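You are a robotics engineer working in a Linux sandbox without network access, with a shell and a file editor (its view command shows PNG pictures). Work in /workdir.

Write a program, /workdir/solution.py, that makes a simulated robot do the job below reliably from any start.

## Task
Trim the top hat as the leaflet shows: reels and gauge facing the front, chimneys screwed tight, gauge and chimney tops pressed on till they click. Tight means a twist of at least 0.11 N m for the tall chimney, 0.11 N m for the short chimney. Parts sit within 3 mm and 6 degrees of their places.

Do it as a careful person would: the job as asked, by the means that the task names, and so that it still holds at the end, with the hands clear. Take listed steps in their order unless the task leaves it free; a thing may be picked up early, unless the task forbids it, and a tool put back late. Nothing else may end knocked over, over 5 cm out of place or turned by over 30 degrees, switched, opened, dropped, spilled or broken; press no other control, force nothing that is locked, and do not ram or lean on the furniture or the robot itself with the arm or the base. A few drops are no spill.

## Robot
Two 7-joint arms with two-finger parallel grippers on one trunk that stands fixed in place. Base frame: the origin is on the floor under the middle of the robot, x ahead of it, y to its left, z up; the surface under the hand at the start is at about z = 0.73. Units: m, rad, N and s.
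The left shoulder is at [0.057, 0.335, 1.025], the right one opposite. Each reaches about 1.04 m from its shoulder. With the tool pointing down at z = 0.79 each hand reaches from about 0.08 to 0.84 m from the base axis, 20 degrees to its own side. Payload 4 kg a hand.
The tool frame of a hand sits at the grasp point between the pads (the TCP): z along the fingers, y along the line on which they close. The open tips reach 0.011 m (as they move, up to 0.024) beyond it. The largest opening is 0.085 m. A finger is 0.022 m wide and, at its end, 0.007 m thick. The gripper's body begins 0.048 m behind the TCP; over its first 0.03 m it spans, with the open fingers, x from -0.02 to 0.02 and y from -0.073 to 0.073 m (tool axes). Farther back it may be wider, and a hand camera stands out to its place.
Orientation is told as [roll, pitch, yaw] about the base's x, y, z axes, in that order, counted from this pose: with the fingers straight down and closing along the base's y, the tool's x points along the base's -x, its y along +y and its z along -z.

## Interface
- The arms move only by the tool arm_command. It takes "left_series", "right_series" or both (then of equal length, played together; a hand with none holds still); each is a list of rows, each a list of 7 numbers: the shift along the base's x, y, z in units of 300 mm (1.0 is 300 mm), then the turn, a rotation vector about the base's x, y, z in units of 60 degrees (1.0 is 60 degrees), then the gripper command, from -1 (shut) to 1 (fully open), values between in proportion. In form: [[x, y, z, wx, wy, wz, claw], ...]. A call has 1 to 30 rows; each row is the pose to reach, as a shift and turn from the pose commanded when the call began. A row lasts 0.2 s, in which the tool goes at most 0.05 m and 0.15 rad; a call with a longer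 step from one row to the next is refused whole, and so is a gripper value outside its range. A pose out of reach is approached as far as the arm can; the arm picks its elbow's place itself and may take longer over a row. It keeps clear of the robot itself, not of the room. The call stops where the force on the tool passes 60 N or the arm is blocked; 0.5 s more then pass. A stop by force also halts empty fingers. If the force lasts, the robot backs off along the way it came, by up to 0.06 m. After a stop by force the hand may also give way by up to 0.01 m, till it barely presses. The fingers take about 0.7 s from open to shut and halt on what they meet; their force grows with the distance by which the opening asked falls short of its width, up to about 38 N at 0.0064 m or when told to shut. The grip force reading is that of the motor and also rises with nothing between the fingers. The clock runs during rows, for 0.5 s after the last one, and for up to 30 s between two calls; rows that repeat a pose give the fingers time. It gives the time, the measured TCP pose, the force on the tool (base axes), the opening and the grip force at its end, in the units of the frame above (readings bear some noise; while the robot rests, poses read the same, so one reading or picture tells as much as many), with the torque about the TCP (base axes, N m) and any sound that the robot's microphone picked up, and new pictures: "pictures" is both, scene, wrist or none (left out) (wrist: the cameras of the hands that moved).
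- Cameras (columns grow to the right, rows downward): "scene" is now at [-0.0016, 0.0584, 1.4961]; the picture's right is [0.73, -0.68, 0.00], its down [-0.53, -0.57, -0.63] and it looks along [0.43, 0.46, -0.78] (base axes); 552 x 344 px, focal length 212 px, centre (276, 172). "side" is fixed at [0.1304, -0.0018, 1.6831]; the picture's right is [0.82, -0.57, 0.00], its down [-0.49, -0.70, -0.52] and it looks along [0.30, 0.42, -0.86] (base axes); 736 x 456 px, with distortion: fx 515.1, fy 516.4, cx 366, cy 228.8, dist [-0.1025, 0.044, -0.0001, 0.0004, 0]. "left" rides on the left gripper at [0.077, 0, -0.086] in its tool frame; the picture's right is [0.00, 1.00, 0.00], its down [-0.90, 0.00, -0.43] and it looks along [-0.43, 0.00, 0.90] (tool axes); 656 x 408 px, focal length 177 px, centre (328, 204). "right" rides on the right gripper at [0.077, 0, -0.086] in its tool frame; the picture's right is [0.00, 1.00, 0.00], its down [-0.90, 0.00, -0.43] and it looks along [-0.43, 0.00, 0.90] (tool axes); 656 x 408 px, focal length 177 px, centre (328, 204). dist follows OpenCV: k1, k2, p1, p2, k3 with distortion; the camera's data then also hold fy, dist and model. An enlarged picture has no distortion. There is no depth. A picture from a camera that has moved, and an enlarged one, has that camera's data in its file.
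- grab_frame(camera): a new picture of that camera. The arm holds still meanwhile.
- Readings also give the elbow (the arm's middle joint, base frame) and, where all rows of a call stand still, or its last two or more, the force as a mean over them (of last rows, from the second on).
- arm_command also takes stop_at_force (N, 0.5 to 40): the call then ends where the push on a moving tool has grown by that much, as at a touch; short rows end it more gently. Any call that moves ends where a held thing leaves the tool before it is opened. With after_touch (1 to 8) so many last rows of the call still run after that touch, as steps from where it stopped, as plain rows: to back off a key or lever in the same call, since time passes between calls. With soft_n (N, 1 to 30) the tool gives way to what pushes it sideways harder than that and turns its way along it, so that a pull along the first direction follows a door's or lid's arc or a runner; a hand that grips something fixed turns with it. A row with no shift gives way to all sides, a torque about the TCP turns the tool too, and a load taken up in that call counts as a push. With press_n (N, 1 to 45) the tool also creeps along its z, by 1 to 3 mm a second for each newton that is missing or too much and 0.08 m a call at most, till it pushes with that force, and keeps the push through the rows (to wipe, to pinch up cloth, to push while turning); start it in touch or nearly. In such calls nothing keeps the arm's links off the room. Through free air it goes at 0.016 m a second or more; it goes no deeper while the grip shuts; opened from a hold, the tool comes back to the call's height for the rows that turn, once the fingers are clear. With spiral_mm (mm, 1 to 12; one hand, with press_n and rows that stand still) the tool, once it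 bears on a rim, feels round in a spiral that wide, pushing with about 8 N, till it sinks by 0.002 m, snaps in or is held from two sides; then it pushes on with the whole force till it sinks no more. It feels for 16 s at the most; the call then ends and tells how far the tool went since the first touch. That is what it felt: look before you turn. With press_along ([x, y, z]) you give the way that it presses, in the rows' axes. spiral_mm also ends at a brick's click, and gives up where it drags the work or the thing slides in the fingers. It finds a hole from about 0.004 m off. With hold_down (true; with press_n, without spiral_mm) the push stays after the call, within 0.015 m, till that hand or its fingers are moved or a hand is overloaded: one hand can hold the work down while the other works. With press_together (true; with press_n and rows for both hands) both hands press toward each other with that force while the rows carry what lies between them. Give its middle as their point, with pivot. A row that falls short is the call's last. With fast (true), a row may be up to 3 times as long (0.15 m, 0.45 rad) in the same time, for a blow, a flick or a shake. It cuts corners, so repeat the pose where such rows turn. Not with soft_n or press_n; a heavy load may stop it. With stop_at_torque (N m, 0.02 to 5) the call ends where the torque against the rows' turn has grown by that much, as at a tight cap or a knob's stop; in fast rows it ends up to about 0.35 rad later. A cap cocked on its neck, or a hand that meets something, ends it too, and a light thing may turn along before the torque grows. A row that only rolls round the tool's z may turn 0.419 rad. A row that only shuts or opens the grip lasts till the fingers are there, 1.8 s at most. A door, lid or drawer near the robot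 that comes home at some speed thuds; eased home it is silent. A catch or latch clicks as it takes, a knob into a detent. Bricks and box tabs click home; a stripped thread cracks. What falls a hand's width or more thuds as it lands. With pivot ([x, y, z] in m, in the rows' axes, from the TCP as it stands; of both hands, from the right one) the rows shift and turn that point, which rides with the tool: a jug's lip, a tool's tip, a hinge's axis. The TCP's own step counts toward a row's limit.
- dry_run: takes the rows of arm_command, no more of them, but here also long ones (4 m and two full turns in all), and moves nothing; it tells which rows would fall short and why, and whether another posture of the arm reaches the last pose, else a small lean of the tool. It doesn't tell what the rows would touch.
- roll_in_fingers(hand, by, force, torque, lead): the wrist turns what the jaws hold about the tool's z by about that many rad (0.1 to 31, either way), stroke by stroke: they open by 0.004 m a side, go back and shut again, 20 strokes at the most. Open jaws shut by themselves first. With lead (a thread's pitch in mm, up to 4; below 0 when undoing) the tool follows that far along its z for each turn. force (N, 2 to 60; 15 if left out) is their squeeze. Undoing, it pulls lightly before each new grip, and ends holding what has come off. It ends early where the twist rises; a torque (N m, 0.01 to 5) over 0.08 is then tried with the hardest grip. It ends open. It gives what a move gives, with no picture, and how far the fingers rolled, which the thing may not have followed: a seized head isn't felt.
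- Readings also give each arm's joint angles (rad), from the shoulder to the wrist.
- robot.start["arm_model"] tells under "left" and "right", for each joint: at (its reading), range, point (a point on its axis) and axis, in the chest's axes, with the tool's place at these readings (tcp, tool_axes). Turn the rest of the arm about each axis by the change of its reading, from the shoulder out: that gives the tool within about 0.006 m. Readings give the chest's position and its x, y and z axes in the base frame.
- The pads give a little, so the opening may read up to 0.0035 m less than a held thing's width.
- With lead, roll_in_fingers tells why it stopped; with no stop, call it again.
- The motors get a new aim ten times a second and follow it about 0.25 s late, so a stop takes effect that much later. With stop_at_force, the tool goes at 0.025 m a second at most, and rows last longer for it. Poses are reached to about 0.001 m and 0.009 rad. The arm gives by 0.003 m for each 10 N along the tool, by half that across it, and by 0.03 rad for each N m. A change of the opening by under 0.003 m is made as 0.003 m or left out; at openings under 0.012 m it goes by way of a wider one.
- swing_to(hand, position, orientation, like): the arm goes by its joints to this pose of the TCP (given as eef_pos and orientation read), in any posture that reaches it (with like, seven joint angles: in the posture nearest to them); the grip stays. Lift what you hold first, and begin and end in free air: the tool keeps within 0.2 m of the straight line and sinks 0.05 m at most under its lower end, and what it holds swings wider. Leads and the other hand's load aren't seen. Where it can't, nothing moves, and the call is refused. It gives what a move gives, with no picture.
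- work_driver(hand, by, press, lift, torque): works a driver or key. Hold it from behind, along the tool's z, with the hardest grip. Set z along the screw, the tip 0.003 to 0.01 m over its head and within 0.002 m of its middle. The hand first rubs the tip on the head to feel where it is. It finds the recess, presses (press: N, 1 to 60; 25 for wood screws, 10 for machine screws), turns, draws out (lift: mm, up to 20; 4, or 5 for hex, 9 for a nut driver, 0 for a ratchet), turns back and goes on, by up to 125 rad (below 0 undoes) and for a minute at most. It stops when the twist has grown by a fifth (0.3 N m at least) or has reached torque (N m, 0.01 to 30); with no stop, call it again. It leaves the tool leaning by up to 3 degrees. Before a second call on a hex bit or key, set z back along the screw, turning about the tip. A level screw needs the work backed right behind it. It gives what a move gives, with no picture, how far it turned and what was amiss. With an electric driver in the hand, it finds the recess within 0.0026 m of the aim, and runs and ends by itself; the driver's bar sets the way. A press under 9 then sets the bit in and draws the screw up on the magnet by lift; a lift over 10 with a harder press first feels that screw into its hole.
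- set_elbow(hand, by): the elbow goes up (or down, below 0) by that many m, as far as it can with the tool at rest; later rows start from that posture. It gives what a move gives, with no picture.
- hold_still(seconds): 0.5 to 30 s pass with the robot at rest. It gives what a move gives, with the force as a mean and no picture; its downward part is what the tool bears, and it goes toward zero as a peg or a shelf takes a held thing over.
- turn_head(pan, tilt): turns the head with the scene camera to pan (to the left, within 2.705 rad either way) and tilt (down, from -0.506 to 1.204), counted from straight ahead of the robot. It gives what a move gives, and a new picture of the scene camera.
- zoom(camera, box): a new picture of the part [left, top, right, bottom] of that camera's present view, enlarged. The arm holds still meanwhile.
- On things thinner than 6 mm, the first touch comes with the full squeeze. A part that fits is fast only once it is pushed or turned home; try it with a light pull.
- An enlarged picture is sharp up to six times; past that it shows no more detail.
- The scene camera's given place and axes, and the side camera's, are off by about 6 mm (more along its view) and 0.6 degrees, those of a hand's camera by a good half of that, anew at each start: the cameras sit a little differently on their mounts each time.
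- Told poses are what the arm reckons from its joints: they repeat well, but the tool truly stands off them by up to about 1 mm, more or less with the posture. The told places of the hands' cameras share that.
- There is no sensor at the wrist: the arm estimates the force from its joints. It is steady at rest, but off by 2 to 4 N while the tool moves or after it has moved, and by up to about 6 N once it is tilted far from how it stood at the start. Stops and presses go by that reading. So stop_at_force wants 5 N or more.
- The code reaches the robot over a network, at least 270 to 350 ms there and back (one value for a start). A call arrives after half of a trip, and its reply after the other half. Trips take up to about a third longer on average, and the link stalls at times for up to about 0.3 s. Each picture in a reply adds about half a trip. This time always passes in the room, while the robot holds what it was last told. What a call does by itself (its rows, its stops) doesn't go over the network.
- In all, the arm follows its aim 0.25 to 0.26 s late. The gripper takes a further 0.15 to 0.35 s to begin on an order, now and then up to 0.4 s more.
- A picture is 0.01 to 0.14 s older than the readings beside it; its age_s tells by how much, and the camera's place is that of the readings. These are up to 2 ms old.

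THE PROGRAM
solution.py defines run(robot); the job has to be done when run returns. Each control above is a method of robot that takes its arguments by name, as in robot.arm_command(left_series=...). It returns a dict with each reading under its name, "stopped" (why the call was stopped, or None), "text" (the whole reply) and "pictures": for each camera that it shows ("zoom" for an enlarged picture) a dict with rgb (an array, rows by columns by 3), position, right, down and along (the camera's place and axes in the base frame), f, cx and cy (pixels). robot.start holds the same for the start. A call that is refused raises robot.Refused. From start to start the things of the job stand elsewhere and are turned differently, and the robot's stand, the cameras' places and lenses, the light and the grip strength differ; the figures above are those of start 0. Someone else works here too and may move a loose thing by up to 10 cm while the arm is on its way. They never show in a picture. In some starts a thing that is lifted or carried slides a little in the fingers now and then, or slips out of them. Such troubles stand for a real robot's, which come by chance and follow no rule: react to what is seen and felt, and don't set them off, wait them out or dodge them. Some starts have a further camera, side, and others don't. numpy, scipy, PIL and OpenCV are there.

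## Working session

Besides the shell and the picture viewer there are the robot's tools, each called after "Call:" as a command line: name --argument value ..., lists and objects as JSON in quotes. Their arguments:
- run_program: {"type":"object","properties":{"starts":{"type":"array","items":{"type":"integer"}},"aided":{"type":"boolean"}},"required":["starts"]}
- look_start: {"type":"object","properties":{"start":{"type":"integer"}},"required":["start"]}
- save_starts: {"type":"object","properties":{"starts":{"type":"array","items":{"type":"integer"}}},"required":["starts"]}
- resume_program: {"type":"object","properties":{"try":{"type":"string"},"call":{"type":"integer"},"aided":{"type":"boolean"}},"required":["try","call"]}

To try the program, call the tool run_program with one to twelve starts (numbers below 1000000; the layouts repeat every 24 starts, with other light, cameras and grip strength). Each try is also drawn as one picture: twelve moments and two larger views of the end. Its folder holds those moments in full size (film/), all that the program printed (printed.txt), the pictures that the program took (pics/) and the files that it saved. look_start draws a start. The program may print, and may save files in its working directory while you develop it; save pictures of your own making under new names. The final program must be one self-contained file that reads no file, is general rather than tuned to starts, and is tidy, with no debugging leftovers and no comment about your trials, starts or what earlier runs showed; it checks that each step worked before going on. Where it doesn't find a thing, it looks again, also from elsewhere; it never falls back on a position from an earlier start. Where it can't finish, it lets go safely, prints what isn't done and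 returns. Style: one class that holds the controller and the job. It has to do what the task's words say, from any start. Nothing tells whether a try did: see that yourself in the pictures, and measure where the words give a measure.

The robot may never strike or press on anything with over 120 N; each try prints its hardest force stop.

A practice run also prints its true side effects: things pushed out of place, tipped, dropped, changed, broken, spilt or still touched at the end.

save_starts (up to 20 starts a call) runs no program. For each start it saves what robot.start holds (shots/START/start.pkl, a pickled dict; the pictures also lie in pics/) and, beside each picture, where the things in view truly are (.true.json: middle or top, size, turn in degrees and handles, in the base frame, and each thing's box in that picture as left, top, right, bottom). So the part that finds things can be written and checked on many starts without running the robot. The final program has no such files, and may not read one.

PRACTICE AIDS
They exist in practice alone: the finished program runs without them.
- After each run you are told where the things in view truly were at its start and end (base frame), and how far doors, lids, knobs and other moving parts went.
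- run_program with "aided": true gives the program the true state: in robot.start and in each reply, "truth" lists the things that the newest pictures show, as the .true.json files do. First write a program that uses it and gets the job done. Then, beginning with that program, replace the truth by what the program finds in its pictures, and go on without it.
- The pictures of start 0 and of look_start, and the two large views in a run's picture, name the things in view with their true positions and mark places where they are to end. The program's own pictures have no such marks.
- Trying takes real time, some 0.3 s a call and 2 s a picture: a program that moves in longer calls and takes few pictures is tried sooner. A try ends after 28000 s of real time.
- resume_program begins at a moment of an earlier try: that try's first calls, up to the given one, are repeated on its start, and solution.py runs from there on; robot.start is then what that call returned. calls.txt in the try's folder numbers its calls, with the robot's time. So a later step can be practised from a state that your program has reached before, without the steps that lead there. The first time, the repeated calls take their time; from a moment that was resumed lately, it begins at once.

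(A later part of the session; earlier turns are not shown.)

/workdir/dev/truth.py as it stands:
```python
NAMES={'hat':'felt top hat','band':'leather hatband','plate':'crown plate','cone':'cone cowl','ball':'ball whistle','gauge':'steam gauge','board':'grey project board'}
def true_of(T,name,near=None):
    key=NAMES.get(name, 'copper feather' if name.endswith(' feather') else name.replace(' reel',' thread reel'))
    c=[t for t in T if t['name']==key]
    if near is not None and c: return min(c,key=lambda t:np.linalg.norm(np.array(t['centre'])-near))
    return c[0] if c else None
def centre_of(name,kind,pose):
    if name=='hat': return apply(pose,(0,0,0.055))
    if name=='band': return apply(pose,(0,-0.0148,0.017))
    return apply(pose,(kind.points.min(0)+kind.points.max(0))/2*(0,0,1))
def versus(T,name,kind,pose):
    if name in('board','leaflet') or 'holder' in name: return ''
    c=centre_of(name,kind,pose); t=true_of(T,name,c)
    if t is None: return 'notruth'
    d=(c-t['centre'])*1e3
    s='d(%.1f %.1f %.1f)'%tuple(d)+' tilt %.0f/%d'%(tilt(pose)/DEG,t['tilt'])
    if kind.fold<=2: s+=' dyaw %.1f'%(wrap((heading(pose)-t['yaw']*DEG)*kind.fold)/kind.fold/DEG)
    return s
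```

```bash
cd /workdir; wc -l src/*.py; cat dev/build.sh; ls runs | tail -20; ls dev
```

```text
   88 src/s1_geom.py
  179 src/s2_solid.py
  108 src/s3_kit.py
  123 src/s4_motion.py
  200 src/s5_see.py
  192 src/s6_find.py
  879 src/s7_job.py
 1769 total
#!/bin/sh
cd /workdir; cat src/s*.py > solution.py
if [ $# -gt 0 ]; then cat dev/truth.py dev/log.py >> solution.py; for f in "$@"; do [ "$f" = log ] || cat dev/$f.py >> solution.py; done; fi
python3 -c "compile(open('solution.py').read(),'s','exec')"
027_start2
027_start6
027_start7
028_start7
029_start7
030_start7
031_start7
032_start0
032_start1
032_start2
032_start7
033_start0
034_start2
035_start2
036_start1
037_start2
038_start0
038_start11
038_start6
038_start9
L.sh
a.png
b.png
build.sh
bundle.py
c1.py
c10.py
c11.py
c12.py
c13.py
c14.py
c2.py
c20.py
c21.py
c22.py
c23.py
c24.py
c25.py
c26.py
c3.py
c4.py
c5.py
c6.py
c7.py
c8.py
c9.py
devbase.py
e1.py
e2.py
e3.py
ed.py
h1.py
h2.py
h3.py
h3.sh
h4.py
h5.py
h6.py
h7.py
lib.py
lib0.py
log.py
m1.py
mkstate.py
mock.py
p1_geom.py
p2_solid.py
p3_motion.py
p4_see.py
p6.pkl
r1.py
r1.sh
sheet.py
t1.py
t2.py
t3.py
t4.py
t5.py
t6.py
t7.py
t8.py
t9.py
tcommon.py
truth.py
util.py
viz.py
x1.py
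x2.py
x3.py
x4.py
x5.py
x6.py
x7.py
```

```bash
cd /workdir; cat src/s7_job.py | head -420
```

```text
# ---------------------------------------------------------------- the controller and the job

GAP = 5 * MM
PITCH, THREAD, TWIST, NIP = 1.25 * MM, 3.85 * MM, 0.15, 30 * DEG
FEELING = [np.zeros(3)] * 2 + [1.6 * MM * polar(1, angle)[:3, 0] for angle in (0, 180, 60, 240, 120, 300)]
DOUBTFUL, SEEN, LIKELY, SURE = 0.33, 0.36, 0.47, 0.57


class Trouble(Exception):
    """A step didn't work out."""


class HatTrimmer:
    def __init__(self, robot):
        self.robot, self.reply = robot, robot.start
        self.lens = {hand: robot.start["pictures"][hand] for hand in SHOULDERS}
        self.mount = {hand: inverse(self.tool(hand)) @ camera_pose(self.lens[hand]) for hand in SHOULDERS}
        self.opening = {hand: self.width(hand) for hand in SHOULDERS}
        self.things, self.on_hat, self.done, self.calibrated, self.balked = {}, ["hat"], [], [], []
        self.hand, self.held, self.last_seen, self.home = None, None, {}, None
        self.tight, self.mistakes, self.snapped = [], [], False

    # ------------------------------------------------------------ moving

    def call(self, name, **arguments):
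        try:
            reply = getattr(self.robot, name)(**arguments)
        except self.robot.Refused as refusal:
            raise Trouble(f"the robot refused {name}: {refusal}") from None
        if "left_eef_pos" in reply:
            self.reply = reply
        self.snapped |= any(word in str(reply.get("heard")) for word in ("snap", "click"))
        return reply

    def tool(self, hand=None):
        hand = hand or self.hand
        pose = shift(self.reply[hand + "_eef_pos"])
        pose[:3, :3] = Rotation.from_euler("xyz", self.reply[hand + "_orientation"]).as_matrix()
        return pose @ FINGERS_DOWN

    def width(self, hand=None):
        return self.reply[(hand or self.hand) + "_gripper_width"]

    def spin(self):
        joint = self.reply[self.hand + "_joint angles"][6] * SIDES[self.hand]
        return joint + wrap(arm_state(self.hand, self.tool())[2] - joint)

    def swivel(self):
        """How far the elbow is swung outward from its highest place."""
        _, middle, up, aside = elbow_circle(self.hand, self.tool())
        elbow = self.reply[self.hand + "_elbow"] - SHOULDERS[self.hand] - middle
        return np.arctan2(elbow @ aside, elbow @ up)

    def mind_elbow(self, roll=0.0):
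        """Keeps the elbow swung out, which keeps the wrist bent; rolling the hand will drag it along."""
        drift, swivel = 0.25 * roll * SIDES[self.hand], self.swivel()
        up = elbow_circle(self.hand, self.tool())[2]
        if swivel > 0 and up[2] > 0.1 and not 18 * DEG < swivel + drift < 85 * DEG:
            wanted = np.clip(SWIVEL - 0.6 * drift, 20 * DEG, 85 * DEG)
            self.call("set_elbow", hand=self.hand, by=round(up[2] * (np.cos(wanted) - np.cos(swivel)), 4))

    def play(self, poses, **options):
        """Runs the tool through poses 0.2 s apart; tells whether it got to the last one."""
        claw = float(np.clip(self.opening[self.hand] / 0.0425 - 1, -1, 1))
        for first in range(0, len(poses), 30):
            steps = [difference(self.tool(), pose) for pose in poses[first:first + 30]]
            rows = [[*(move / 0.3), *(spin / 60 / DEG), claw] for move, spin in steps]
            reply = self.call("arm_command", **{self.hand + "_series": np.round(rows, 6).tolist()}, **options)
            if self.held and self.width() < max(self.held.width - 6 * MM, 0.3 * self.held.width):
                self.lose_hold()
            if reply["stopped"] or "out of reach" in reply["text"]:
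                return False
        return True

    def move(self, goal, speed=0.15, **options):
        return self.play(paced([self.tool(), goal], speed, 0.6), **options)

    def grip(self, opening):
        self.opening[self.hand] = opening
        self.play([self.tool()])
        return self.width()

    def lose_hold(self):
        name, self.held = self.held.name, None
        self.forget(name, self.tool()[:3, 3])
        raise Trouble(f"the {name} slipped out of the fingers")

    def body(self):
        """Points on the hand and on what it holds, in the tool's frame."""
        if self.held:
            load = apply(self.held.pose, self.things[self.held.name].shape.points)
            return np.concatenate([hand_points(round(self.held.width / MM), 8 * MM), load])
        return hand_points(round(max(self.opening[self.hand], self.width()) / MM), 8 * MM)

    def slack(self, path, points, solids):
        """By how much a path keeps the room it should; it may be tighter near its ends."""
        ends = [clearance(apply(pose, points), solids) for pose in (path[0], path[-1])]
        along = np.cumsum([0] + [np.linalg.norm(a[:3, 3] - b[:3, 3]) for a, b in zip(path, path[1:])])
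        wanted = np.minimum(*(end - 0.3 * abs(end) + 0.08 * way for end, way in zip(ends, (along, along[-1] - along))))
        return min(clearance(apply(pose, points), solids, 0.012) - min(want, 0.012) for pose, want in zip(path, wanted))

    def travel(self, goal):
        """Goes to a pose by the lowest path that is clear of everything known."""
        start, points, solids = self.tool(), self.body(), self.solids(self.held and self.held.name)
        best = (-np.inf, None)
        lowest = BOARD_TOP + 0.05 + max(pose[2, 3] - apply(pose, points)[:, 2].min() for pose in (start, goal))
        lowest *= np.linalg.norm((goal - start)[:2, 3]) > 0.06
        for level in [lowest, *max(start[2, 3], goal[2, 3], lowest) + np.array([0, 20, 45, 75, 110, 150, 200, 260]) * MM]:
            a, b = (within_reach(self.hand, raised(p, level - p[2, 3])) if level > p[2, 3] else p for p in (start, goal))
            path = line(start, a)[:-1] + arc(self.hand, a, b, self.spin()) + line(b, goal)[1:]
            best = max(best, (self.slack(path, points, solids), path), key=lambda pair: pair[0])
            if best[0] >= 0:
                break
        if best[0] < -8 * MM:
            raise Trouble("no clear way for the hand")
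        self.mind_elbow(arm_state(self.hand, goal)[2] - self.spin())
        arrived = self.play(paced(best[1], 0.2, 0.66))
        self.mind_elbow()
        if not arrived and not (self.near(goal, 0.04, 0.5) and self.move(goal)):
            self.balked.append(goal)
            raise Trouble("the arm didn't get to its goal")

    def near(self, pose, length, angle):
        move, spin = difference(self.tool(), pose)
        return np.linalg.norm(move) < length and np.linalg.norm(spin) < angle

    def well_posed(self):
        return self.swivel() > 10 * DEG and self.reply[self.hand + "_joint angles"][1] > 0.1

    def park(self):
        """Takes the hand aside, in the posture from which all of the table is in reach."""
        spot = shift(SHOULDERS[self.hand] * (1, 1.5, 1) + (0.25, 0, 0.08)) @ FINGERS_DOWN
        pose = with_spin(self.hand, spot, np.clip(self.spin(), -1.5, 1.5))
        if not self.near(pose, 0.02, 0.2) and (self.well_posed() or self.tool()[2, 3] < 1.0):
            self.travel(pose)
        if not self.well_posed():
            angles = Rotation.from_matrix((with_spin(self.hand, spot, 0.0) @ FINGERS_DOWN)[:3, :3]).as_euler("xyz")
            self.call("swing_to", hand=self.hand, position=spot[:3, 3].tolist(), orientation=angles.tolist(), like=PARKED)

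    def use(self, hand):
        """Makes a hand the working one, with the other out of its way."""
        if hand != self.hand:
            self.hand = next(other for other in SHOULDERS if other != hand)
            self.park()
            self.hand = hand
        if not self.well_posed():
            self.park()

    # ------------------------------------------------------------ what is where

    def note(self, name, kind, pose, entry=0.0):
        self.things[name] = Record(shape=kind, pose=pose, entry=entry)

    def forget(self, name, point):
        del self.things[name]
        self.last_seen[name] = point

    def solids(self, *without):
        if "board" not in self.things:
            return [box((-2000, 2000), (-2000, 2000), (0, 1000))]
        return [solid for name, thing in self.things.items() if name not in without
                for solid in placed(thing.shape.solids, thing.pose)]

    def update(self, name, pose):
        """Takes a new pose for a thing; all that is on the hat moves as one."""
        step = pose @ inverse(self.things[name].pose)
        for other in self.on_hat if name in self.on_hat else [name]:
            self.things[other].pose = step @ self.things[other].pose

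    def where(self, place):
        return self.things[place.carrier].pose @ place.pose

    def nearest_hand(self, point):
        return min(self.calibrated or SHOULDERS,
                   key=lambda hand: np.linalg.norm(SHOULDERS[hand] - point) - 0.12 * (hand == self.hand))

    # ------------------------------------------------------------ looking

    def picture(self, points, margin):
        """An enlarged picture by the working hand's camera that takes in the points."""
        lens, mount = self.lens[self.hand], self.mount[self.hand]
        q = apply(inverse(self.tool() @ mount), np.reshape(points, (-1, 3)))
        depth = np.maximum(q[:, 2:], 0.05)
        size = np.array(lens["rgb"].shape[1::-1])
        low, high = (np.clip((lens["cx"], lens["cy"]) + lens["f"] * (q[:, :2] + side * margin) / depth, 0, size)
                     for side in (-1, 1))
        low, high = low.min(0), high.max(0)
        half = size / 2 * np.clip(np.max((high - low) / size), 0.22, 0.9)
        middle = np.clip((low + high) / 2, half, size - half)
        reply = self.call("zoom", camera=self.hand, box=np.round([*(middle - half), *(middle + half)], 1).tolist())
        screens = placed(hand_solids(round(self.width() / MM)), self.tool())
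        return make_view(reply["pictures"]["zoom"], self.tool() @ mount, screens)

    def view_from(self, eye, spots, radius=0.05):
        """Brings the camera as near to `eye` as the arm allows, with the spots and what is round them in view."""
        poses, points, solids = ATTITUDES.copy(), self.body(), self.solids()
        marks = np.concatenate([spot + grid(radius, radius) for spot in np.reshape(spots, (-1, 3))])
        for _ in range(14):
            poses[:, :3, 3] = eye - poses[:, :3, :3] @ CAMERA[:3, 3]
            rays = unit(marks - eye) @ (poses @ CAMERA)[:, :3, :3]
            across, down = (np.arctan2(rays[..., k], rays[..., 2]) / DEG for k in (0, 1))
            outside = np.maximum(np.maximum(abs(across) - 50, abs(down + 17) - 25), 0)
            cost = (strain(self.hand, poses) + np.minimum(outside, 20).mean(1) / 2
                    + 0.3 * abs(arm_state(self.hand, poses)[2] - self.spin()))
            for k in np.argsort(cost)[:12]:
                if cost[k] < 7 and clearance(apply(poses[k], points), solids, 0.03) >= 0.025:
                    return self.travel(poses[k].copy())
            level = (eye - SHOULDERS[self.hand]) * (1, 1, 0)
            eye = eye + unit(level) * np.clip(0.45 - np.linalg.norm(level), -0.03, 0.03) + 0.01 * Z
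        raise Trouble("no place to look from")

    def toward_arm(self, point, angle=0.0):
        return apply(turn(Z * angle), unit((SHOULDERS[self.hand] - point) * (1, 1, 0)))

    def find_hat(self):
        """Picks out likely hats in wide pictures and lets a hand's camera confirm one."""
        pictures = list(self.robot.start["pictures"].items())
        pictures = [picture for name, picture in pictures if name != "side"]
        for pan in (None, 0.0, 0.7, -0.7):
            if pan is not None:
                pictures = list(self.call("turn_head", pan=pan, tilt=0.9)["pictures"].values())
            for pose in likely_hats([make_view(picture, camera_pose(picture)) for picture in pictures]):
                top = apply(pose, 0.09 * Z)
                self.use(self.nearest_hand(top))
                self.view_from(top + 0.12 * self.toward_arm(top) + 0.3 * Z, top, 0.13)
                views = [self.picture(top, 0.13)]
                pose, _ = track(views, HAT.solids[:3], [pose], 0.04, 3 * MM, LYING_FLAT)
                poses = [pose @ at(0, 0, 0, yaw) for yaw in range(0, 360, 3)]
                pose, studs = track(views, HAT.solids[3:], poses, 3 * MM, MM, LYING_FLAT)
                pose, share = fit_pose(views, HAT.solids, pose, LYING_FLAT)
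                if min(share, studs) > SEEN:
                    self.note("hat", HAT, pose)
                    self.note("board", BOARD, pose)
                    return
        raise Trouble("the hat is nowhere to be seen")

    def calibrate(self):
        """Finds how the hand's camera truly sits, from the crown seen with the wrist turned three ways."""
        hat, views, tools = self.things["hat"].pose, [], []
        top = apply(hat, 0.09 * Z)
        azimuth = np.arctan2(*self.toward_arm(top)[1::-1])
        for spin in np.array([-2.0, 0.0, 2.0]) * (1 if self.spin() < 0 else -1):
            poses = [with_spin(self.hand, backed(shift(top) @ leaning(lean * DEG, azimuth, 0), 0.09), spin)
                     for lean in range(0, 50, 5)]
            poses = [pose for pose in poses if arm_state(self.hand, pose)[0] < 0.7
                     and clearance(apply(pose, self.body()), self.solids()) > 0.012]
            if poses:
                self.travel(poses[0])
                views.append(self.picture(top, 0.1))
                tools.append(self.tool())
        mount = self.mount[self.hand]
        step, share = fit_edges(views, HAT.solids, lambda x: (nudge(hat, x[:6]), [t @ nudge(mount, x[6:]) for t in tools]),
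                                [*LYING_FLAT, *[4 * MM] * 3, *[0.5 * DEG] * 3], reaches=(20, 14, 9, 6, 4, 2.5, 1.5, 1.5))
        if len(views) > 1 and share > SEEN:
            self.mount[self.hand] = nudge(mount, step[6:])
            self.update("hat", nudge(hat, step[:6]))
            self.calibrated.append(self.hand)

    def find_card(self):
        """Finds the leaflet, which stands behind the hat and in the arms' way."""
        hat = self.things["hat"].pose
        poses = [hat @ at(x, y, -9, yaw) for x in range(-200, 201, 100) for y in (200, 300) for yaw in range(-18, 19, 3)]
        for aside in (0, 0.15, -0.15):
            self.view_from(apply(hat, (aside, -0.1, 0.38)), apply(hat, (0, 0.2, 0.05)), 0.1)
            view = self.picture(apply(hat, (0, 0.25, 0.12)), 0.3)
            pose, share = track([view], CARD.solids[:1], poses, 0.055, 0.005, 2 * LYING_FLAT, self.solids("board"))
            if share > SEEN:
                return self.note("leaflet", CARD, pose)
        raise Trouble("the leaflet can't be made out")

    def look_over(self, eyes, spots):
        """Pictures of spots on the table from over other spots."""
        views = []
        self.use(self.nearest_hand(np.mean(spots, 0)))
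        for eye in eyes:
            near = [spot for spot in spots if np.linalg.norm(spot - eye) < 0.34]
            self.view_from(eye + 0.3 * Z, near, 0.08)
            views += [self.picture(spot, 0.14) for spot in near]
        return views

    def look_closely(self, spot):
        views = []
        self.use(self.nearest_hand(spot))
        for angle in (-1.2, 1.2):
            self.view_from(spot + 0.1 * self.toward_arm(spot, angle) + 0.22 * Z, spot)
            views.append(self.picture(spot + 0.02 * Z, 0.08))
        return views

    def floor(self, points):
        """The height of what lies under the points."""
        floors = [("board", 0), ("hat", 0), ("hat", 2)] + [("plate", 0)] * ("plate" in self.on_hat)
        height = np.full(len(points), TABLE)
        for name, index in floors:
            solid, = placed(self.things[name].shape.solids[index:index + 1], self.things[name].pose)
            level = np.column_stack([points[:, :2], np.full(len(points), solid.middle[2])])
            height = np.where(distance(solid, level) < 0, solid.frame[2, 3] + solid.z[1], height)
        return height

    def is_free(self, kind, pose, standing):
        """Whether a part seen at that pose would be clear of all that is known, and not an old mistake."""
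        middle = apply(pose, kind.mark)
        others = self.solids(*(name for name in KIT if standing and KIT[name] is kind.holder))
        return (clearance(apply(pose, kind.points), others) > -4 * MM
                and clearance(middle[None], self.solids("board", "hat")) > 5 * MM
                and not any(kind is old and np.linalg.norm(middle - point) < 0.008 for old, point in self.mistakes))

    def missing(self, kind=None):
        return [name for name in KIT if name not in self.things and (kind is None or KIT[name] is kind)]

    def accept(self, views, sightings, least):
        """Adds missing things from the best of the sightings."""
        for share, kind, pose, standing in sorted(sightings, key=lambda sighting: -sighting[0]):
            names = self.missing(kind)
            if share > least and names and self.is_free(kind, pose, standing):
                name = reel_name(views, pose, self.solids("board")) if kind is REEL else names[0]
                if name in names:
                    self.note(name, kind, pose, kind.holder.solids[0].z[1] if standing else 0.0)
                    if standing and clearance(pose[None, :3, 3], self.solids(name, "board")) > 8 * MM:
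                        for holder in self.missing(kind.holder)[:1]:
                            self.note(holder, kind.holder, pose)

    def identify(self, views, spots, radius, least):
        """Adds the missing things that the pictures show round the spots; returns the doubtful sightings."""
        if self.missing(BAND):
            self.accept(views, band_sightings(views, spots, self.solids("board")), LIKELY)
        points = np.unique(np.round(np.concatenate([spot + grid(radius, 0.004) for spot in spots]) / 0.004), axis=0) * 0.004
        points[:, 2] = self.floor(points)
        points = points[np.min([distance(solid, points + 0.012 * Z) for solid in self.solids("board")], 0) > 0.005]
        sightings = []
        for finder, most, ways in ((busy_spots, 24, [False]), (busy_spots, 12, [False]), (busy_spots, 8, [True]),
                                   (gleaming_spots, 4, [False, True])):
            for mark, lying in itertools.product(finder(views, points, self.solids("board"), most), ways):
                kinds = {id(KIT[name]): KIT[name] for name in self.missing()
                         if name != "band" and (name == "ball") == (finder is gleaming_spots)}
                if kinds and clearance(mark[None] + 0.012 * Z, self.solids("board", "hat")) > 0.006:
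                    found = [self.settle(*sighting) for sighting in
                             part_sightings(views, kinds.values(), mark, lying, self.solids("board"))]
                    self.accept(views, [sighting for sighting in found if len(sighting[1].grasps)], SURE)
                    sightings += found
        self.accept(views, sightings, least)
        return sorted((sighting for sighting in sightings if sighting[0] > DOUBTFUL), key=lambda sighting: -sighting[0])

    def settle(self, share, kind, pose, standing):
        """A sighting, with its pose set flat on what lies under it if it is nearly so."""
        flat = flat_pose(*pose[:2, 3], self.floor(pose[None, :3, 3])[0], heading(pose))
        if tilt(pose) < 2.5 * DEG and abs(flat[2, 3] - pose[2, 3]) < 4 * MM:
            pose = flat
        return share, kind, pose, standing

    def look_into(self, doubts):
        """Takes a closer look where a part may have been seen."""
        tried = []
        for _, kind, pose, standing in doubts:
            spot = apply(pose, kind.mark) * (1, 1, 0) + BOARD_TOP * Z
            if (self.missing(kind) and self.is_free(kind, pose, standing) and len(tried) < 6
                    and all(np.linalg.norm(spot - other) > 0.03 for other in tried)):
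                tried.append(spot)
                self.identify(self.look_closely(spot), [spot], 0.04, LIKELY)

    def survey(self, names):
        """Looks for parts where they were last seen, then all over the table."""
        board = self.things["board"].pose
        rounds = [[apply(board, np.array([(x, y, 0) for x, y in marks]) * MM) for marks in pair] for pair in SURVEY]
        for name in names:
            if name in self.last_seen:
                spot = self.last_seen[name] * (1, 1, 0) + BOARD_TOP * Z
                rounds.insert(0, ([spot + polar(120, angle)[:3, 3] for angle in (60, 180, 300)], [spot]))
        for eyes, spots in rounds:
            self.look_into(self.identify(self.look_over(eyes, spots), spots, 0.15, SURE))
            if all(name in self.things for name in names):
                return
        raise Trouble("not seen anywhere: " + ", ".join(name for name in names if name not in self.things))

    def screens(self, *without):
        """All that can hide a thing from the camera, but for those named."""
        held = self.held
        load = placed(self.things[held.name].shape.solids, self.tool() @ held.pose) if held else []
        return self.solids("board", held and held.name, *without) + load

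    def locate(self, name, view, radius=0.012, swing=5 * DEG, about=None):
        """Finds a thing anew near its known pose, with all that is one with it; tells whether it is there."""
        thing, step = self.things[name], 1.5 * MM
        kind, upright = thing.shape, tilt(thing.pose) < 1 * DEG
        mates = [other for other in self.on_hat if other != name] if name in self.on_hat else []
        solids = [solid for other in mates for solid in
                  placed(self.things[other].shape.solids, inverse(thing.pose) @ self.things[other].pose)] + kind.solids
        swing = 0.0 if upright and kind.fold > 2 and not mates else swing
        poses = turned(thing.pose, apply(thing.pose, kind.mark) if about is None else about, swing, solids, step)
        spread, screens = LYING_FLAT if upright else LYING_ANYHOW, self.screens(name, *mates)
        fits = [fit_pose([view], solids, thing.pose, spread, screens), track([view], solids, poses, radius, step, spread, screens)]
        shares = [share if mates else max(share, evidence([view], kind, pose, share, screens)) for pose, share in fits]
        if max(shares) < SEEN:
            return False
        pose = fits[int(shares[1] > shares[0] + 0.03)][0]
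        self.update(name, flat_pose(*pose[:2, 3], thing.pose[2, 3], heading(pose)) if upright else pose)
        if mates:
            pose, share = fit_pose([view], kind.solids, thing.pose, LYING_FLAT / 6, self.screens(name), reaches=(2.5, 1.5, 1.5))
            if share > LIKELY:
                self.update(name, flat_pose(*pose[:2, 3], thing.pose[2, 3], heading(pose)))
        return True

    def look_at(self, name, margin=0.02):
        thing = self.things[name]
        return self.picture(apply(thing.pose, thing.shape.points), margin)

    def look_in_hand(self):
        """Sees whether the held part has moved in the fingers since the first clear look at it."""
        held, kind, mount = self.held, self.things[self.held.name].shape, self.mount[self.hand]
        points = apply(self.tool() @ held.pose, kind.points)
        if hidden(self.solids(held.name, "board"), points, (self.tool() @ mount)[:3, 3]).mean() > 0.3:
            return
        view = self.picture(points, 0.012)
        view.camera, view.screens = mount, hand_solids(round(self.width() / MM))
        if held.imprint:
            held.pose = follow(view, kind, held.imprint, held.pose, 12 * MM * Z)
        else:
            held.imprint = imprint(view, kind, held.pose)

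    # ------------------------------------------------------------ planning
```

```bash
cd /workdir; sed -n 420,900p src/s7_job.py
```

```text
    def ease(self, hand, kind, pose, entry):
        """What each grasp of a part at that pose costs the arm; infinite if it is out of reach."""
        tools = pose @ kind.grasps
        cost = strain(hand, tools) + kind.costs[:, None] + 0.4 * (hand != self.hand) + 4 * (hand not in self.calibrated)
        cost += 0.3 * (strain(hand, raised(tools, entry + 0.02)) + strain(hand, backed(tools, 0.06)))
        cost[abs(tools[..., 2, 1]) > 0.3] = np.inf
        floor = apply(pose, kind.points)[:, 2].min()
        for width in np.unique(kind.widths):
            these = kind.widths == width
            lowest = np.min(tools[these][..., 2, :3] @ hand_corners(round((width + 2 * GAP) / MM)).T, -1)
            cost[these] += np.where(lowest + tools[these][..., 2, 3] > floor + 1.5 * MM, 0, np.inf)
        for failed in self.balked:
            alike = np.einsum("...ij,ij->...", tools[..., :3, :3], failed[:3, :3]) > 2.85
            cost[alike & (np.linalg.norm(tools[..., :3, 3] - failed[:3, 3], axis=-1) < 0.1)] += 6
        return cost

    def crowding(self, kind, pose, entry, tool, width, others):
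        """What the lack of room costs a hand that comes to a part along its fingers and lifts it."""
        points = hand_points(round((width + 2 * GAP) / MM), 4 * MM)
        with_part = others + placed(kind.solids, pose)
        room = 7 * MM
        ways = [(backed(tool, length), with_part) for length in (0, 0.015, 0.035, 0.06)]
        for way, solids in ways + [(raised(tool, height), others) for height in np.arange(0.02, entry + 0.02, 0.02)]:
            room = clearance(apply(way, points), solids, room)
            if room < 1.2 * MM:
                return np.inf
        blind = hidden(others, apply(pose, [kind.mark]), (backed(tool, 0.04) @ CAMERA)[:3, 3])[0] and kind is not BAND
        return (max(4.5 * MM - room, 0) / (2.5 * MM)) ** 2 + 1.0 * blind

    def stops(self, name):
        """Places where a part may be put down to be taken anew."""
        thing, board = self.things[name], self.things["board"].pose
        kind, others = thing.shape, self.solids(name, "board")
        size = max(np.linalg.norm(apply(rest, kind.points)[:, :2], axis=1).max() for rest in kind.rests)
        spots = np.array([(x, y, 12) for x in range(-380, 381, 20) for y in range(-120, 121, 20)]) * MM
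        spots = spots[np.all(abs(spots[:, :2]) < (0.43, 0.165) - 0.7 * size, 1)]
        room = np.min([distance(solid, apply(board, spots)) for solid in others], 0) - size
        chosen = set()
        for hand, wish in itertools.product(SHOULDERS, (0.0, 1.0)):
            away = abs(np.linalg.norm((apply(board, spots) - SHOULDERS[hand])[:, :2], axis=1) - 0.48)
            way = np.linalg.norm(apply(board, spots) - thing.pose[:3, 3], axis=1)
            chosen.add(np.argmin(np.where(room > 0.01, away + wish * way - 3 * np.minimum(room, 0.05), np.inf)))
        places = [seat(kind, "board", shift(*spots[k, :2], 0) @ at(0, 0, 0, yaw) @ rest, 0)
                  for k in chosen if room[k] > 0.01 for rest in kind.rests
                  for yaw in range(0, 1 if kind.fold > 2 and tilt(rest) < DEG else 360, 15 if kind.fold == 1 else 30)]
        for holder, stand in self.things.items():
            if stand.shape is kind.holder and clearance(apply(stand.pose, [0.03 * Z]), self.solids(name, holder)) > 5 * MM:
                places += [seat(kind, holder, at(0, 0, 0, yaw), stand.shape.solids[0].z[1] / MM)
                           for yaw in range(0, 360 // kind.fold, 15)]
        return places

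    def route(self, name, places):
        """The first move of the cheapest way to bring a part to places[0], by way of the other places."""
        thing, hands, others = self.things[name], list(SHOULDERS), self.solids(name)
        kind = thing.shape
        nodes = [(thing.pose, thing.entry)] + [(self.where(place), place.entry) for place in places]
        cost = np.array([[self.ease(hand, kind, *node) for hand in hands] for node in nodes], np.float32)
        cost[1, [hand not in self.calibrated for hand in hands]] = cost[1, :, ~kind.lifts] = np.inf
        checked, best = np.zeros(cost.shape, bool), cost.min(-1)
        while chain := cheapest_chain(best.reshape(len(nodes), -1)):
            grips = [(node, *np.unravel_index(hold, best.shape[1:])) for start, end, hold in chain for node in (start, end)]
            grips = [(*grip, cost[grip].argmin()) for grip in grips]
            unchecked = [grip for grip in grips if not checked[grip]]
            if not unchecked:
                (_, hand, k, twin), (end, _, _, end_twin) = grips[:2]
                return Record(hand=hands[hand], grasp=kind.grasps[k, twin], width=kind.widths[k], place=places[end - 1],
                              goal=nodes[end][0] @ kind.grasps[k, end_twin])
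            for grip in unchecked:
                node, _, k, twin = grip
                extra = self.crowding(kind, *nodes[node], nodes[node][0] @ kind.grasps[k, twin], kind.widths[k], others)
                cost[node, :, k, twin] += extra
                checked[node, :, k, twin] = True
                best[node, :, k] = cost[node, :, k].min(-1)
                if extra > 0:
                    break
        return None

    def plan(self, name):
        move = self.route(name, [LEAFLET[name]]) or self.route(name, [LEAFLET[name], *self.stops(name)])
        if not move:
            raise Trouble(f"no way to bring the {name} to its place")
        return move

    # ------------------------------------------------------------ handling

    def standoff(self, kind, grasp):
        """How far back along the fingers the hand is clear of a part."""
        q = apply(inverse(grasp), kind.points)
        return np.clip(0.04 - q[np.hypot(q[:, 0], q[:, 1]) < 0.03, 2].min(), 0.035, 0.09)

    def take_hold(self, name, hand, grasp, width):
        """Looks at a part from close by and shuts the fingers on it; False if it has been moved."""
        thing = self.things[name]
        self.use(hand)
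        self.opening[hand] = width + 2 * GAP
        planned, standoff = thing.pose @ grasp, self.standoff(thing.shape, grasp)
        self.travel(within_reach(hand, backed(planned, standoff)))
        seen = self.locate(name, self.look_at(name, 0.03), 0.025, 15 * DEG) or name in self.on_hat
        middle = apply(thing.pose, thing.shape.mark)
        if not seen and np.linalg.norm(middle - self.last_seen.get(name, np.inf)) > 8 * MM:
            self.forget(name, middle)
            raise Trouble(f"the {name} isn't where it was")
        tool = thing.pose @ grasp
        move, spin = difference(planned, tool)
        if np.linalg.norm(move) > 6 * MM or np.linalg.norm(spin) > 6 * DEG:
            return False
        self.move(within_reach(hand, backed(tool, standoff - 0.008)))
        self.move(tool, 0.05, stop_at_force=12)
        if self.near(tool, 2.5 * MM, 0.05):
            felt = self.grip(0)
            if max(width - 4 * MM, 0.3 * width) < felt < width + 2.5 * MM:
                return True
        self.balked.append(tool)
        if not seen:
            self.mistakes.append((thing.shape, middle))
            self.forget(name, middle)
        self.let_go(width, standoff)
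        raise Trouble(f"the fingers didn't get hold of the {name}")

    def let_go(self, width, standoff):
        self.held = None
        self.grip(width + 2 * GAP)
        self.move(within_reach(self.hand, backed(self.tool(), standoff)), 0.1)

    def pick(self, name, move):
        if not self.take_hold(name, move.hand, move.grasp, move.width):
            return False
        thing = self.things[name]
        pose = inverse(self.tool()) @ thing.pose
        pose[1, 3] = inverse(move.grasp)[1, 3]
        self.held = Record(name=name, pose=pose, width=move.width, imprint=None)
        self.snapped = False
        self.look_in_hand()
        self.move(raised(self.tool(), thing.entry + 0.012), 0.06)
        return True

    def drag(self, name, move, pose, landmark):
        """Slides a thing over the board to a pose, and looks at the landmark to see where it has got to."""
        if not self.take_hold(name, move.hand, move.grasp, move.width):
            return
        thing, others = self.things[name], self.solids(name, "board", *self.on_hat * (name in self.on_hat))
        grasp, rim = inverse(thing.pose) @ self.tool(), thing.shape.points
        corner = shift((pose - thing.pose)[:3, 3]) @ thing.pose
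        ways = [line(thing.pose, pose), line(thing.pose, corner)[:-1] + line(corner, pose)]
        way = max(ways, key=lambda way: min(self.slack(way, rim, others), 0))
        if self.slack(way, rim, others) > -8 * MM:
            lifted = [raised(step @ grasp, (5 if name in self.on_hat else 2) * MM) for step in way]
            self.play(paced([self.tool(), *lifted, way[-1] @ grasp], 0.05, 0.3), stop_at_force=15)
            reached = self.tool() @ inverse(grasp)
            self.update(name, flat_pose(*reached[:2, 3], pose[2, 3], heading(reached)))
        self.let_go(move.width, self.standoff(thing.shape, grasp))
        self.locate(landmark, self.look_at(landmark, 0.03), 0.015, 15 * DEG)

    def goal(self, place, like):
        """The tool's pose that puts the held part at its place, turned much like the one given."""
        held, pose, others = self.held, self.where(place), self.solids(self.held.name)
        tools = pose @ place.shape.twins @ inverse(held.pose)
        cost = strain(self.hand, tools) + [8 * np.linalg.norm(difference(like, tool)[1]) for tool in tools]
        points = hand_points(round(held.width / MM) + 4, 4 * MM)
        for k in np.argsort(cost):
            if np.isfinite(cost[k]) and clearance(apply(tools[k], points), others) > 0:
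                return tools[k]
        raise Trouble(f"the {held.name} sits badly in the fingers")

    def take_aim(self, place, goal):
        """Hovers where the camera sees the place past the held part, and measures both."""
        carrier, points, others = self.things[place.carrier], self.body(), self.solids(self.held.name)
        target = self.where(place)
        reach = np.hypot(*place.shape.points[:, :2].T).max() + 0.012
        marks = skin([solid for solid in placed(carrier.shape.solids, carrier.pose) if solid.stuff], 4 * MM)
        marks = marks[(np.hypot(*(marks - target[:3, 3])[:, :2].T) < reach) & (marks[:, 2] > target[2, 3])]
        load = hand_solids(round(self.held.width / MM)) + placed(place.shape.solids, self.held.pose)
        screens = self.solids(self.held.name, place.carrier)

        def merit(pose):
            free = np.isfinite(strain(self.hand, pose)) and clearance(apply(pose, points), others) > 0.008
            covered = hidden(placed(load, pose) + screens, marks, (pose @ CAMERA)[:3, 3]).mean() if len(marks) else 0
            return 5 * free - covered - 3 * np.linalg.norm(pose[:3, 3] - goal[:3, 3])

        shifts = [np.zeros(3)] + [polar(r, angle)[:3, 3] for r in (25, 50, 80) for angle in range(0, 360, 45)]
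        self.travel(max((within_reach(self.hand, shift(way + (place.entry + height) * Z) @ goal)
                         for way in shifts for height in (0.02, 0.04)), key=merit))
        self.look_in_hand()
        if place.carrier != "board":
            self.locate(place.carrier, self.picture(marks, 0.05))

    def put(self, place, goal):
        """Slides the held part onto its place, feeling round if it lands beside it."""
        rest = THREAD * (place.joint == "screw")
        for attempt, offset in enumerate(FEELING):
            if attempt in (0, 1, 5):
                self.take_aim(place, self.goal(place, goal))
            else:
                self.look_in_hand()
            goal = shift(offset) @ self.goal(place, goal)
            above = raised(goal, place.entry + 6 * MM)
            self.travel(above)
            for _ in range(3):
                self.move(raised(goal, rest - 1.5 * MM), 0.02, stop_at_force=7)
                left = self.tool()[2, 3] - goal[2, 3] - rest
                if not 2 * MM < left < place.entry - rest - 3 * MM:
                    break
            if not place.entry or left < max(0.3 * place.entry, 4 * MM):
                return
            self.move(raised(above, 4 * MM), 0.06)
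        raise Trouble(f"the {self.held.name} won't go onto its place")

    def press(self, name):
        """Pushes a part straight down with the shut fingertips till it is heard to snap in."""
        thing, others = self.things[name], self.solids(name)
        top = thing.shape.points[:, 2].max() * Z
        fingertip, points = ATTITUDES @ at(0, 3, -24), hand_points(0, 4 * MM)
        tools = shift(apply(thing.pose, top)) @ fingertip
        cost = np.array([strain(hand, tools) + strain(hand, raised(tools, 0.03)) + 30 * (1 + tools[:, 2, 2])
                         + 30 * tools[:, 2, 1] ** 2 + 0.5 * (hand != self.hand) for hand in self.calibrated])
        for hand, k in zip(*np.unravel_index(np.argsort(cost, None), cost.shape)):
            if np.isinf(cost[hand, k]):
                raise Trouble(f"no room to press the {name}")
            if clearance(apply(tools[k], points), others) > 6 * MM:
                break
        self.use(self.calibrated[hand])
        self.opening[self.hand] = 0.0
        self.travel(raised(tools[k], 0.03))
        self.locate(name, self.look_at(name, 0.05), 0.006, 3 * DEG)
        tool = shift(apply(thing.pose, top)) @ fingertip[k]
        self.move(raised(tool, 6 * MM))
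        give = 0.15 * MM * (tool[:3, 2] * -tool[2, 2] - Z)
        for force in (0, 12, 18, 24, 30, 36):
            self.move(shift(give * force) @ tool, 0.015)
            if self.snapped:
                break
        self.move(raised(tool, 0.025), 0.05)
        if not self.snapped:
            raise Trouble(f"the {name} doesn't click")

    def check(self, name):
        """Looks whether a part that was let go sits at its place; if so it now belongs to the hat."""
        place, thing = LEAFLET[name], self.things[name]
        view, kind, screens = self.look_at(name, 0.04), thing.shape, self.screens(name)
        self.locate(place.carrier, view, 0.006, 3 * DEG)
        target = raised(self.where(place), THREAD * (place.joint == "screw"))
        perches = [raised(target, height) for height in np.arange(place.entry, 8 * MM, -4 * MM)]
        fits = [track([view], kind.solids, poses, 0.006, 1.5 * MM, spread, screens)
                for poses, spread in (([target], SEATED), (perches, LYING_ANYHOW))]
        seated, perched = (max(share, evidence([view], kind, pose, share, screens)) for pose, share in fits)
        if max(seated, perched) < SEEN:
            self.forget(name, target[:3, 3])
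            raise Trouble(f"the {name} isn't on the hat")
        thing.pose, thing.entry = fits[int(perched > seated + 0.2)][0], place.entry
        off, spin = difference(target, thing.pose)
        if np.linalg.norm(off) > 4.5 * MM or abs(spin[2]) * (kind.fold <= 2) > 4 * DEG:
            raise Trouble(f"the {name} doesn't sit right")
        thing.pose = flat_pose(*thing.pose[:2, 3], target[2, 3], heading(thing.pose)) if kind.fold == 1 else target
        self.on_hat.append(name)

    def strokes(self, name):
        """The hand, first grasp, width and sweep of the best clockwise strokes round a chimney."""
        kind, pose, others = self.things[name].shape, self.where(LEAFLET[name]), self.solids(name)
        cost = np.array([self.ease(hand, kind, pose, 0.0) for hand in self.calibrated])
        checked = np.zeros(cost.shape[1:], bool)
        while True:
            sums = np.cumsum([np.roll(cost, k, -1) for k in range(15)], 0)
            merit = np.array([sums[count] / (count + 1) + 12 / count for count in range(3, 15)])
            if np.isinf(merit.min()):
                raise Trouble(f"no room to turn the {name}")
            count, hand, k, first = np.unravel_index(merit.argmin(), merit.shape)
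            twins = (first - np.arange(count + 4)) % kind.fold
            if checked[k, twins].all():
                return self.calibrated[hand], kind.grasps[k, first], kind.widths[k], (count + 3) * 2 * np.pi / kind.fold
            for twin in twins[~checked[k, twins]]:
                cost[:, k, twin] += self.crowding(kind, pose, 0.0, pose @ kind.grasps[k, twin], kind.widths[k], others)
                checked[k, twin] = True

    def wind(self, name, grasp, first, last, sink=0.0):
        """Swings the tool clockwise round a chimney from one angle to another, while the chimney sinks."""
        thing = self.things[name]
        path = [raised(thing.pose, -sink * share) @ turn(-Z * (first + (last - first) * share)) @ grasp
                for share in np.linspace(0, 1, int(abs(last - first) / 0.1) + 2)]
        self.play(paced(path, 0.2, 0.66))
        thing.pose = raised(thing.pose, -sink)

    def roll_tight(self, tool, sweep):
        """Rolls a chimney on till the wrist meets the twist; the more the tool leans, the shorter the rolls."""
        roll = min(0.08 / max(np.hypot(*tool[:2, 2]), 0.13), sweep)
        for _ in range(int(8 / roll)):
            self.move(tool @ turn(-Z * roll / 2))
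            reply = self.call("roll_in_fingers", hand=self.hand, by=float(roll), force=20, torque=TWIST, lead=PITCH / MM)
            if "twist" in str(reply["stopped"]):
                return True
        return False

    def screw(self, name):
        """Runs a chimney nearly down in long strokes, rolls it tight and gives it a last nip."""
        thing, lead = self.things[name], PITCH / (2 * np.pi)
        hand, grasp, width, sweep = self.strokes(name)
        if not self.take_hold(name, hand, grasp, width):
            return
        while True:
            left = (thing.pose - self.where(LEAFLET[name]))[2, 3] / lead - np.pi / 2
            angle = np.clip(left, 0, sweep)
            self.wind(name, grasp, 0, angle, lead * angle)
            self.grip(width + 2 * GAP)
            if left < sweep + 0.1:
                break
            self.wind(name, grasp, angle, 0)
            self.mind_elbow(angle / 2)
            self.grip(0)
        self.wind(name, grasp, angle, sweep / 2, lead * np.pi / 2 * (left > 0))
        if self.roll_tight(self.tool(), sweep):
            self.tight.append(name)
            self.move(thing.pose @ turn(-Z * (sweep - NIP) / 2) @ grasp)
            self.grip(0)
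            self.wind(name, grasp, (sweep - NIP) / 2, (sweep + NIP) / 2, MM)
        self.let_go(width, self.standoff(thing.shape, grasp))
        thing.pose = self.where(LEAFLET[name])
        self.locate("plate", self.look_at("plate", 0.05), 0.008, 20 * DEG, thing.pose[:3, 3])
        if name not in self.tight:
            raise Trouble(f"the {name} doesn't get tight")

    def working_pose(self):
        """The hat's pose nearest to its home at which the places that are still empty are in reach."""
        hat, loose = self.things["hat"].pose, self.solids("board", *self.on_hat)
        places = [place for name, place in LEAFLET.items() if name not in self.on_hat]
        way = unit((SHOULDERS[self.nearest_hand(hat[:3, 3])] - hat[:3, 3]) * (1, 1, 0))
        brim = skin(HAT.solids[:1], 0.01)

        def burden(length, yaw):
            pose = shift(way * length) @ self.home @ at(0, 0, 0, yaw)
            step, others = pose @ inverse(hat), self.solids(*self.on_hat)
            others += placed([solid for name in self.on_hat for solid in
                              placed(self.things[name].shape.solids, self.things[name].pose)], step)
            if length and clearance(apply(pose, brim), loose) < 5 * MM:
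                return np.inf, pose
            worst = max(self.easiest(place.shape, step @ self.where(place), place.entry, others) for place in places)
            return worst + 40 * length + yaw / 12, pose

        return min(itertools.starmap(burden, itertools.product((0, 0.02, 0.04), (0, 12, 24))), key=lambda pair: pair[0])[1]

    def easiest(self, kind, pose, entry, others):
        """The least that it costs to hold a part at a pose."""
        cost = np.min([self.ease(hand, kind, pose, entry) for hand in self.calibrated], 0)
        least = np.inf
        for k, twin in zip(*np.unravel_index(np.argsort(cost, None), cost.shape)):
            if cost[k, twin] >= least:
                break
            tool = pose @ kind.grasps[k, twin]
            least = min(least, cost[k, twin] + self.crowding(kind, pose, entry, tool, kind.widths[k], others))
        return least

    def hat_is_at(self, pose):
        move, spin = difference(self.things["hat"].pose, pose)
        return np.linalg.norm(move) < 0.012 and np.linalg.norm(spin) < 6 * DEG

    def slide_hat(self, pose, name):
        """Slides the hat to a pose by one of the parts that are fast on it."""
        if self.hat_is_at(pose):
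            return
        thing, others = self.things[name], self.solids(name)
        kind, step = thing.shape, pose @ inverse(self.things["hat"].pose)
        cost = np.array([self.ease(hand, kind, thing.pose, 0) + self.ease(hand, kind, step @ thing.pose, 0)
                         for hand in self.calibrated])
        for hand, k, twin in zip(*np.unravel_index(np.argsort(cost, None), cost.shape)):
            grasp, width = kind.grasps[k, twin], kind.widths[k]
            if np.isinf(cost[hand, k, twin]):
                raise Trouble("no way to slide the hat")
            if self.crowding(kind, thing.pose, 0, thing.pose @ grasp, width, others) < 0.5:
                break
        self.drag(name, Record(hand=self.calibrated[hand], grasp=grasp, width=width), step @ thing.pose, "plate")

    # ------------------------------------------------------------ the job

    def put_away(self):
        """Sets down whatever is still held, where there is room."""
        held = self.held
        thing = self.things[held.name]
        for place in sorted(self.stops(held.name), key=lambda place: tilt(place.pose)):
            try:
                goal = self.goal(place, self.tool())
            except Trouble:
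                continue
            self.put(place, goal)
            thing.pose, thing.entry = self.where(place), place.entry
            break
        self.let_go(held.width, self.standoff(thing.shape, inverse(held.pose)))

    def bring(self, name):
        """Makes one move with a part: to its place, or to a stop on the way there."""
        if name not in self.things:
            self.survey([name])
        move = self.plan(name)
        if move.place.carrier == "board" and not self.things[name].shape.lifts.all():
            return self.drag(name, move, self.where(move.place), name)
        if not self.pick(name, move):
            return
        self.put(move.place, move.goal)
        thing, grasp = self.things[name], inverse(self.held.pose)
        thing.pose, thing.entry = self.where(move.place), move.place.entry
        self.let_go(move.width, self.standoff(thing.shape, grasp))
        if move.place is LEAFLET[name]:
            self.check(name)

    def persist(self, step, done, tries):
        """Repeats a step till it is done, recovering from what goes wrong."""
        reason = "it took too many tries"
        for _ in range(tries):
            if done():
                return
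            try:
                if self.held:
                    self.put_away()
                step()
            except Trouble as trouble:
                reason = str(trouble)
        if not done():
            raise Trouble(reason)

    def get_ready(self):
        self.find_hat()
        for hand in sorted(SHOULDERS, key=lambda hand: hand != self.hand):
            if hand == self.hand or np.linalg.norm(self.things["hat"].pose[:2, 3] - SHOULDERS[hand][:2]) < 0.87:
                self.use(hand)
                self.calibrate()
            if "leaflet" not in self.things:
                self.find_card()
        self.things["board"].pose = self.things["hat"].pose
        self.survey(list(LEAFLET))

    def fit(self, name):
        """Brings a part to its place and makes it fast."""
        joint = LEAFLET[name].joint
        self.persist(lambda: self.bring(name), lambda: name in self.on_hat, 10)
        if joint == "screw":
            self.persist(lambda: self.screw(name), lambda: name in self.tight, 3)
        if joint == "click":
            self.persist(lambda: self.press(name), lambda: self.snapped, 3)
        self.done.append(name)

    def shift_hat(self, pose, handle):
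        self.persist(lambda: self.slide_hat(pose, handle), lambda: self.hat_is_at(pose), 3)

    def trim(self):
        self.get_ready()
        for name in LEAFLET:
            if name in self.done:
                continue
            self.fit(name)
            if name == "plate":
                self.home = self.things["hat"].pose
            if name == "tall chimney":
                self.shift_hat(self.working_pose(), "plate")
        self.shift_hat(self.home, "short chimney")

    def run(self):
        self.trim()
        self.park()


def run(robot):
    HatTrimmer(robot).run()
```

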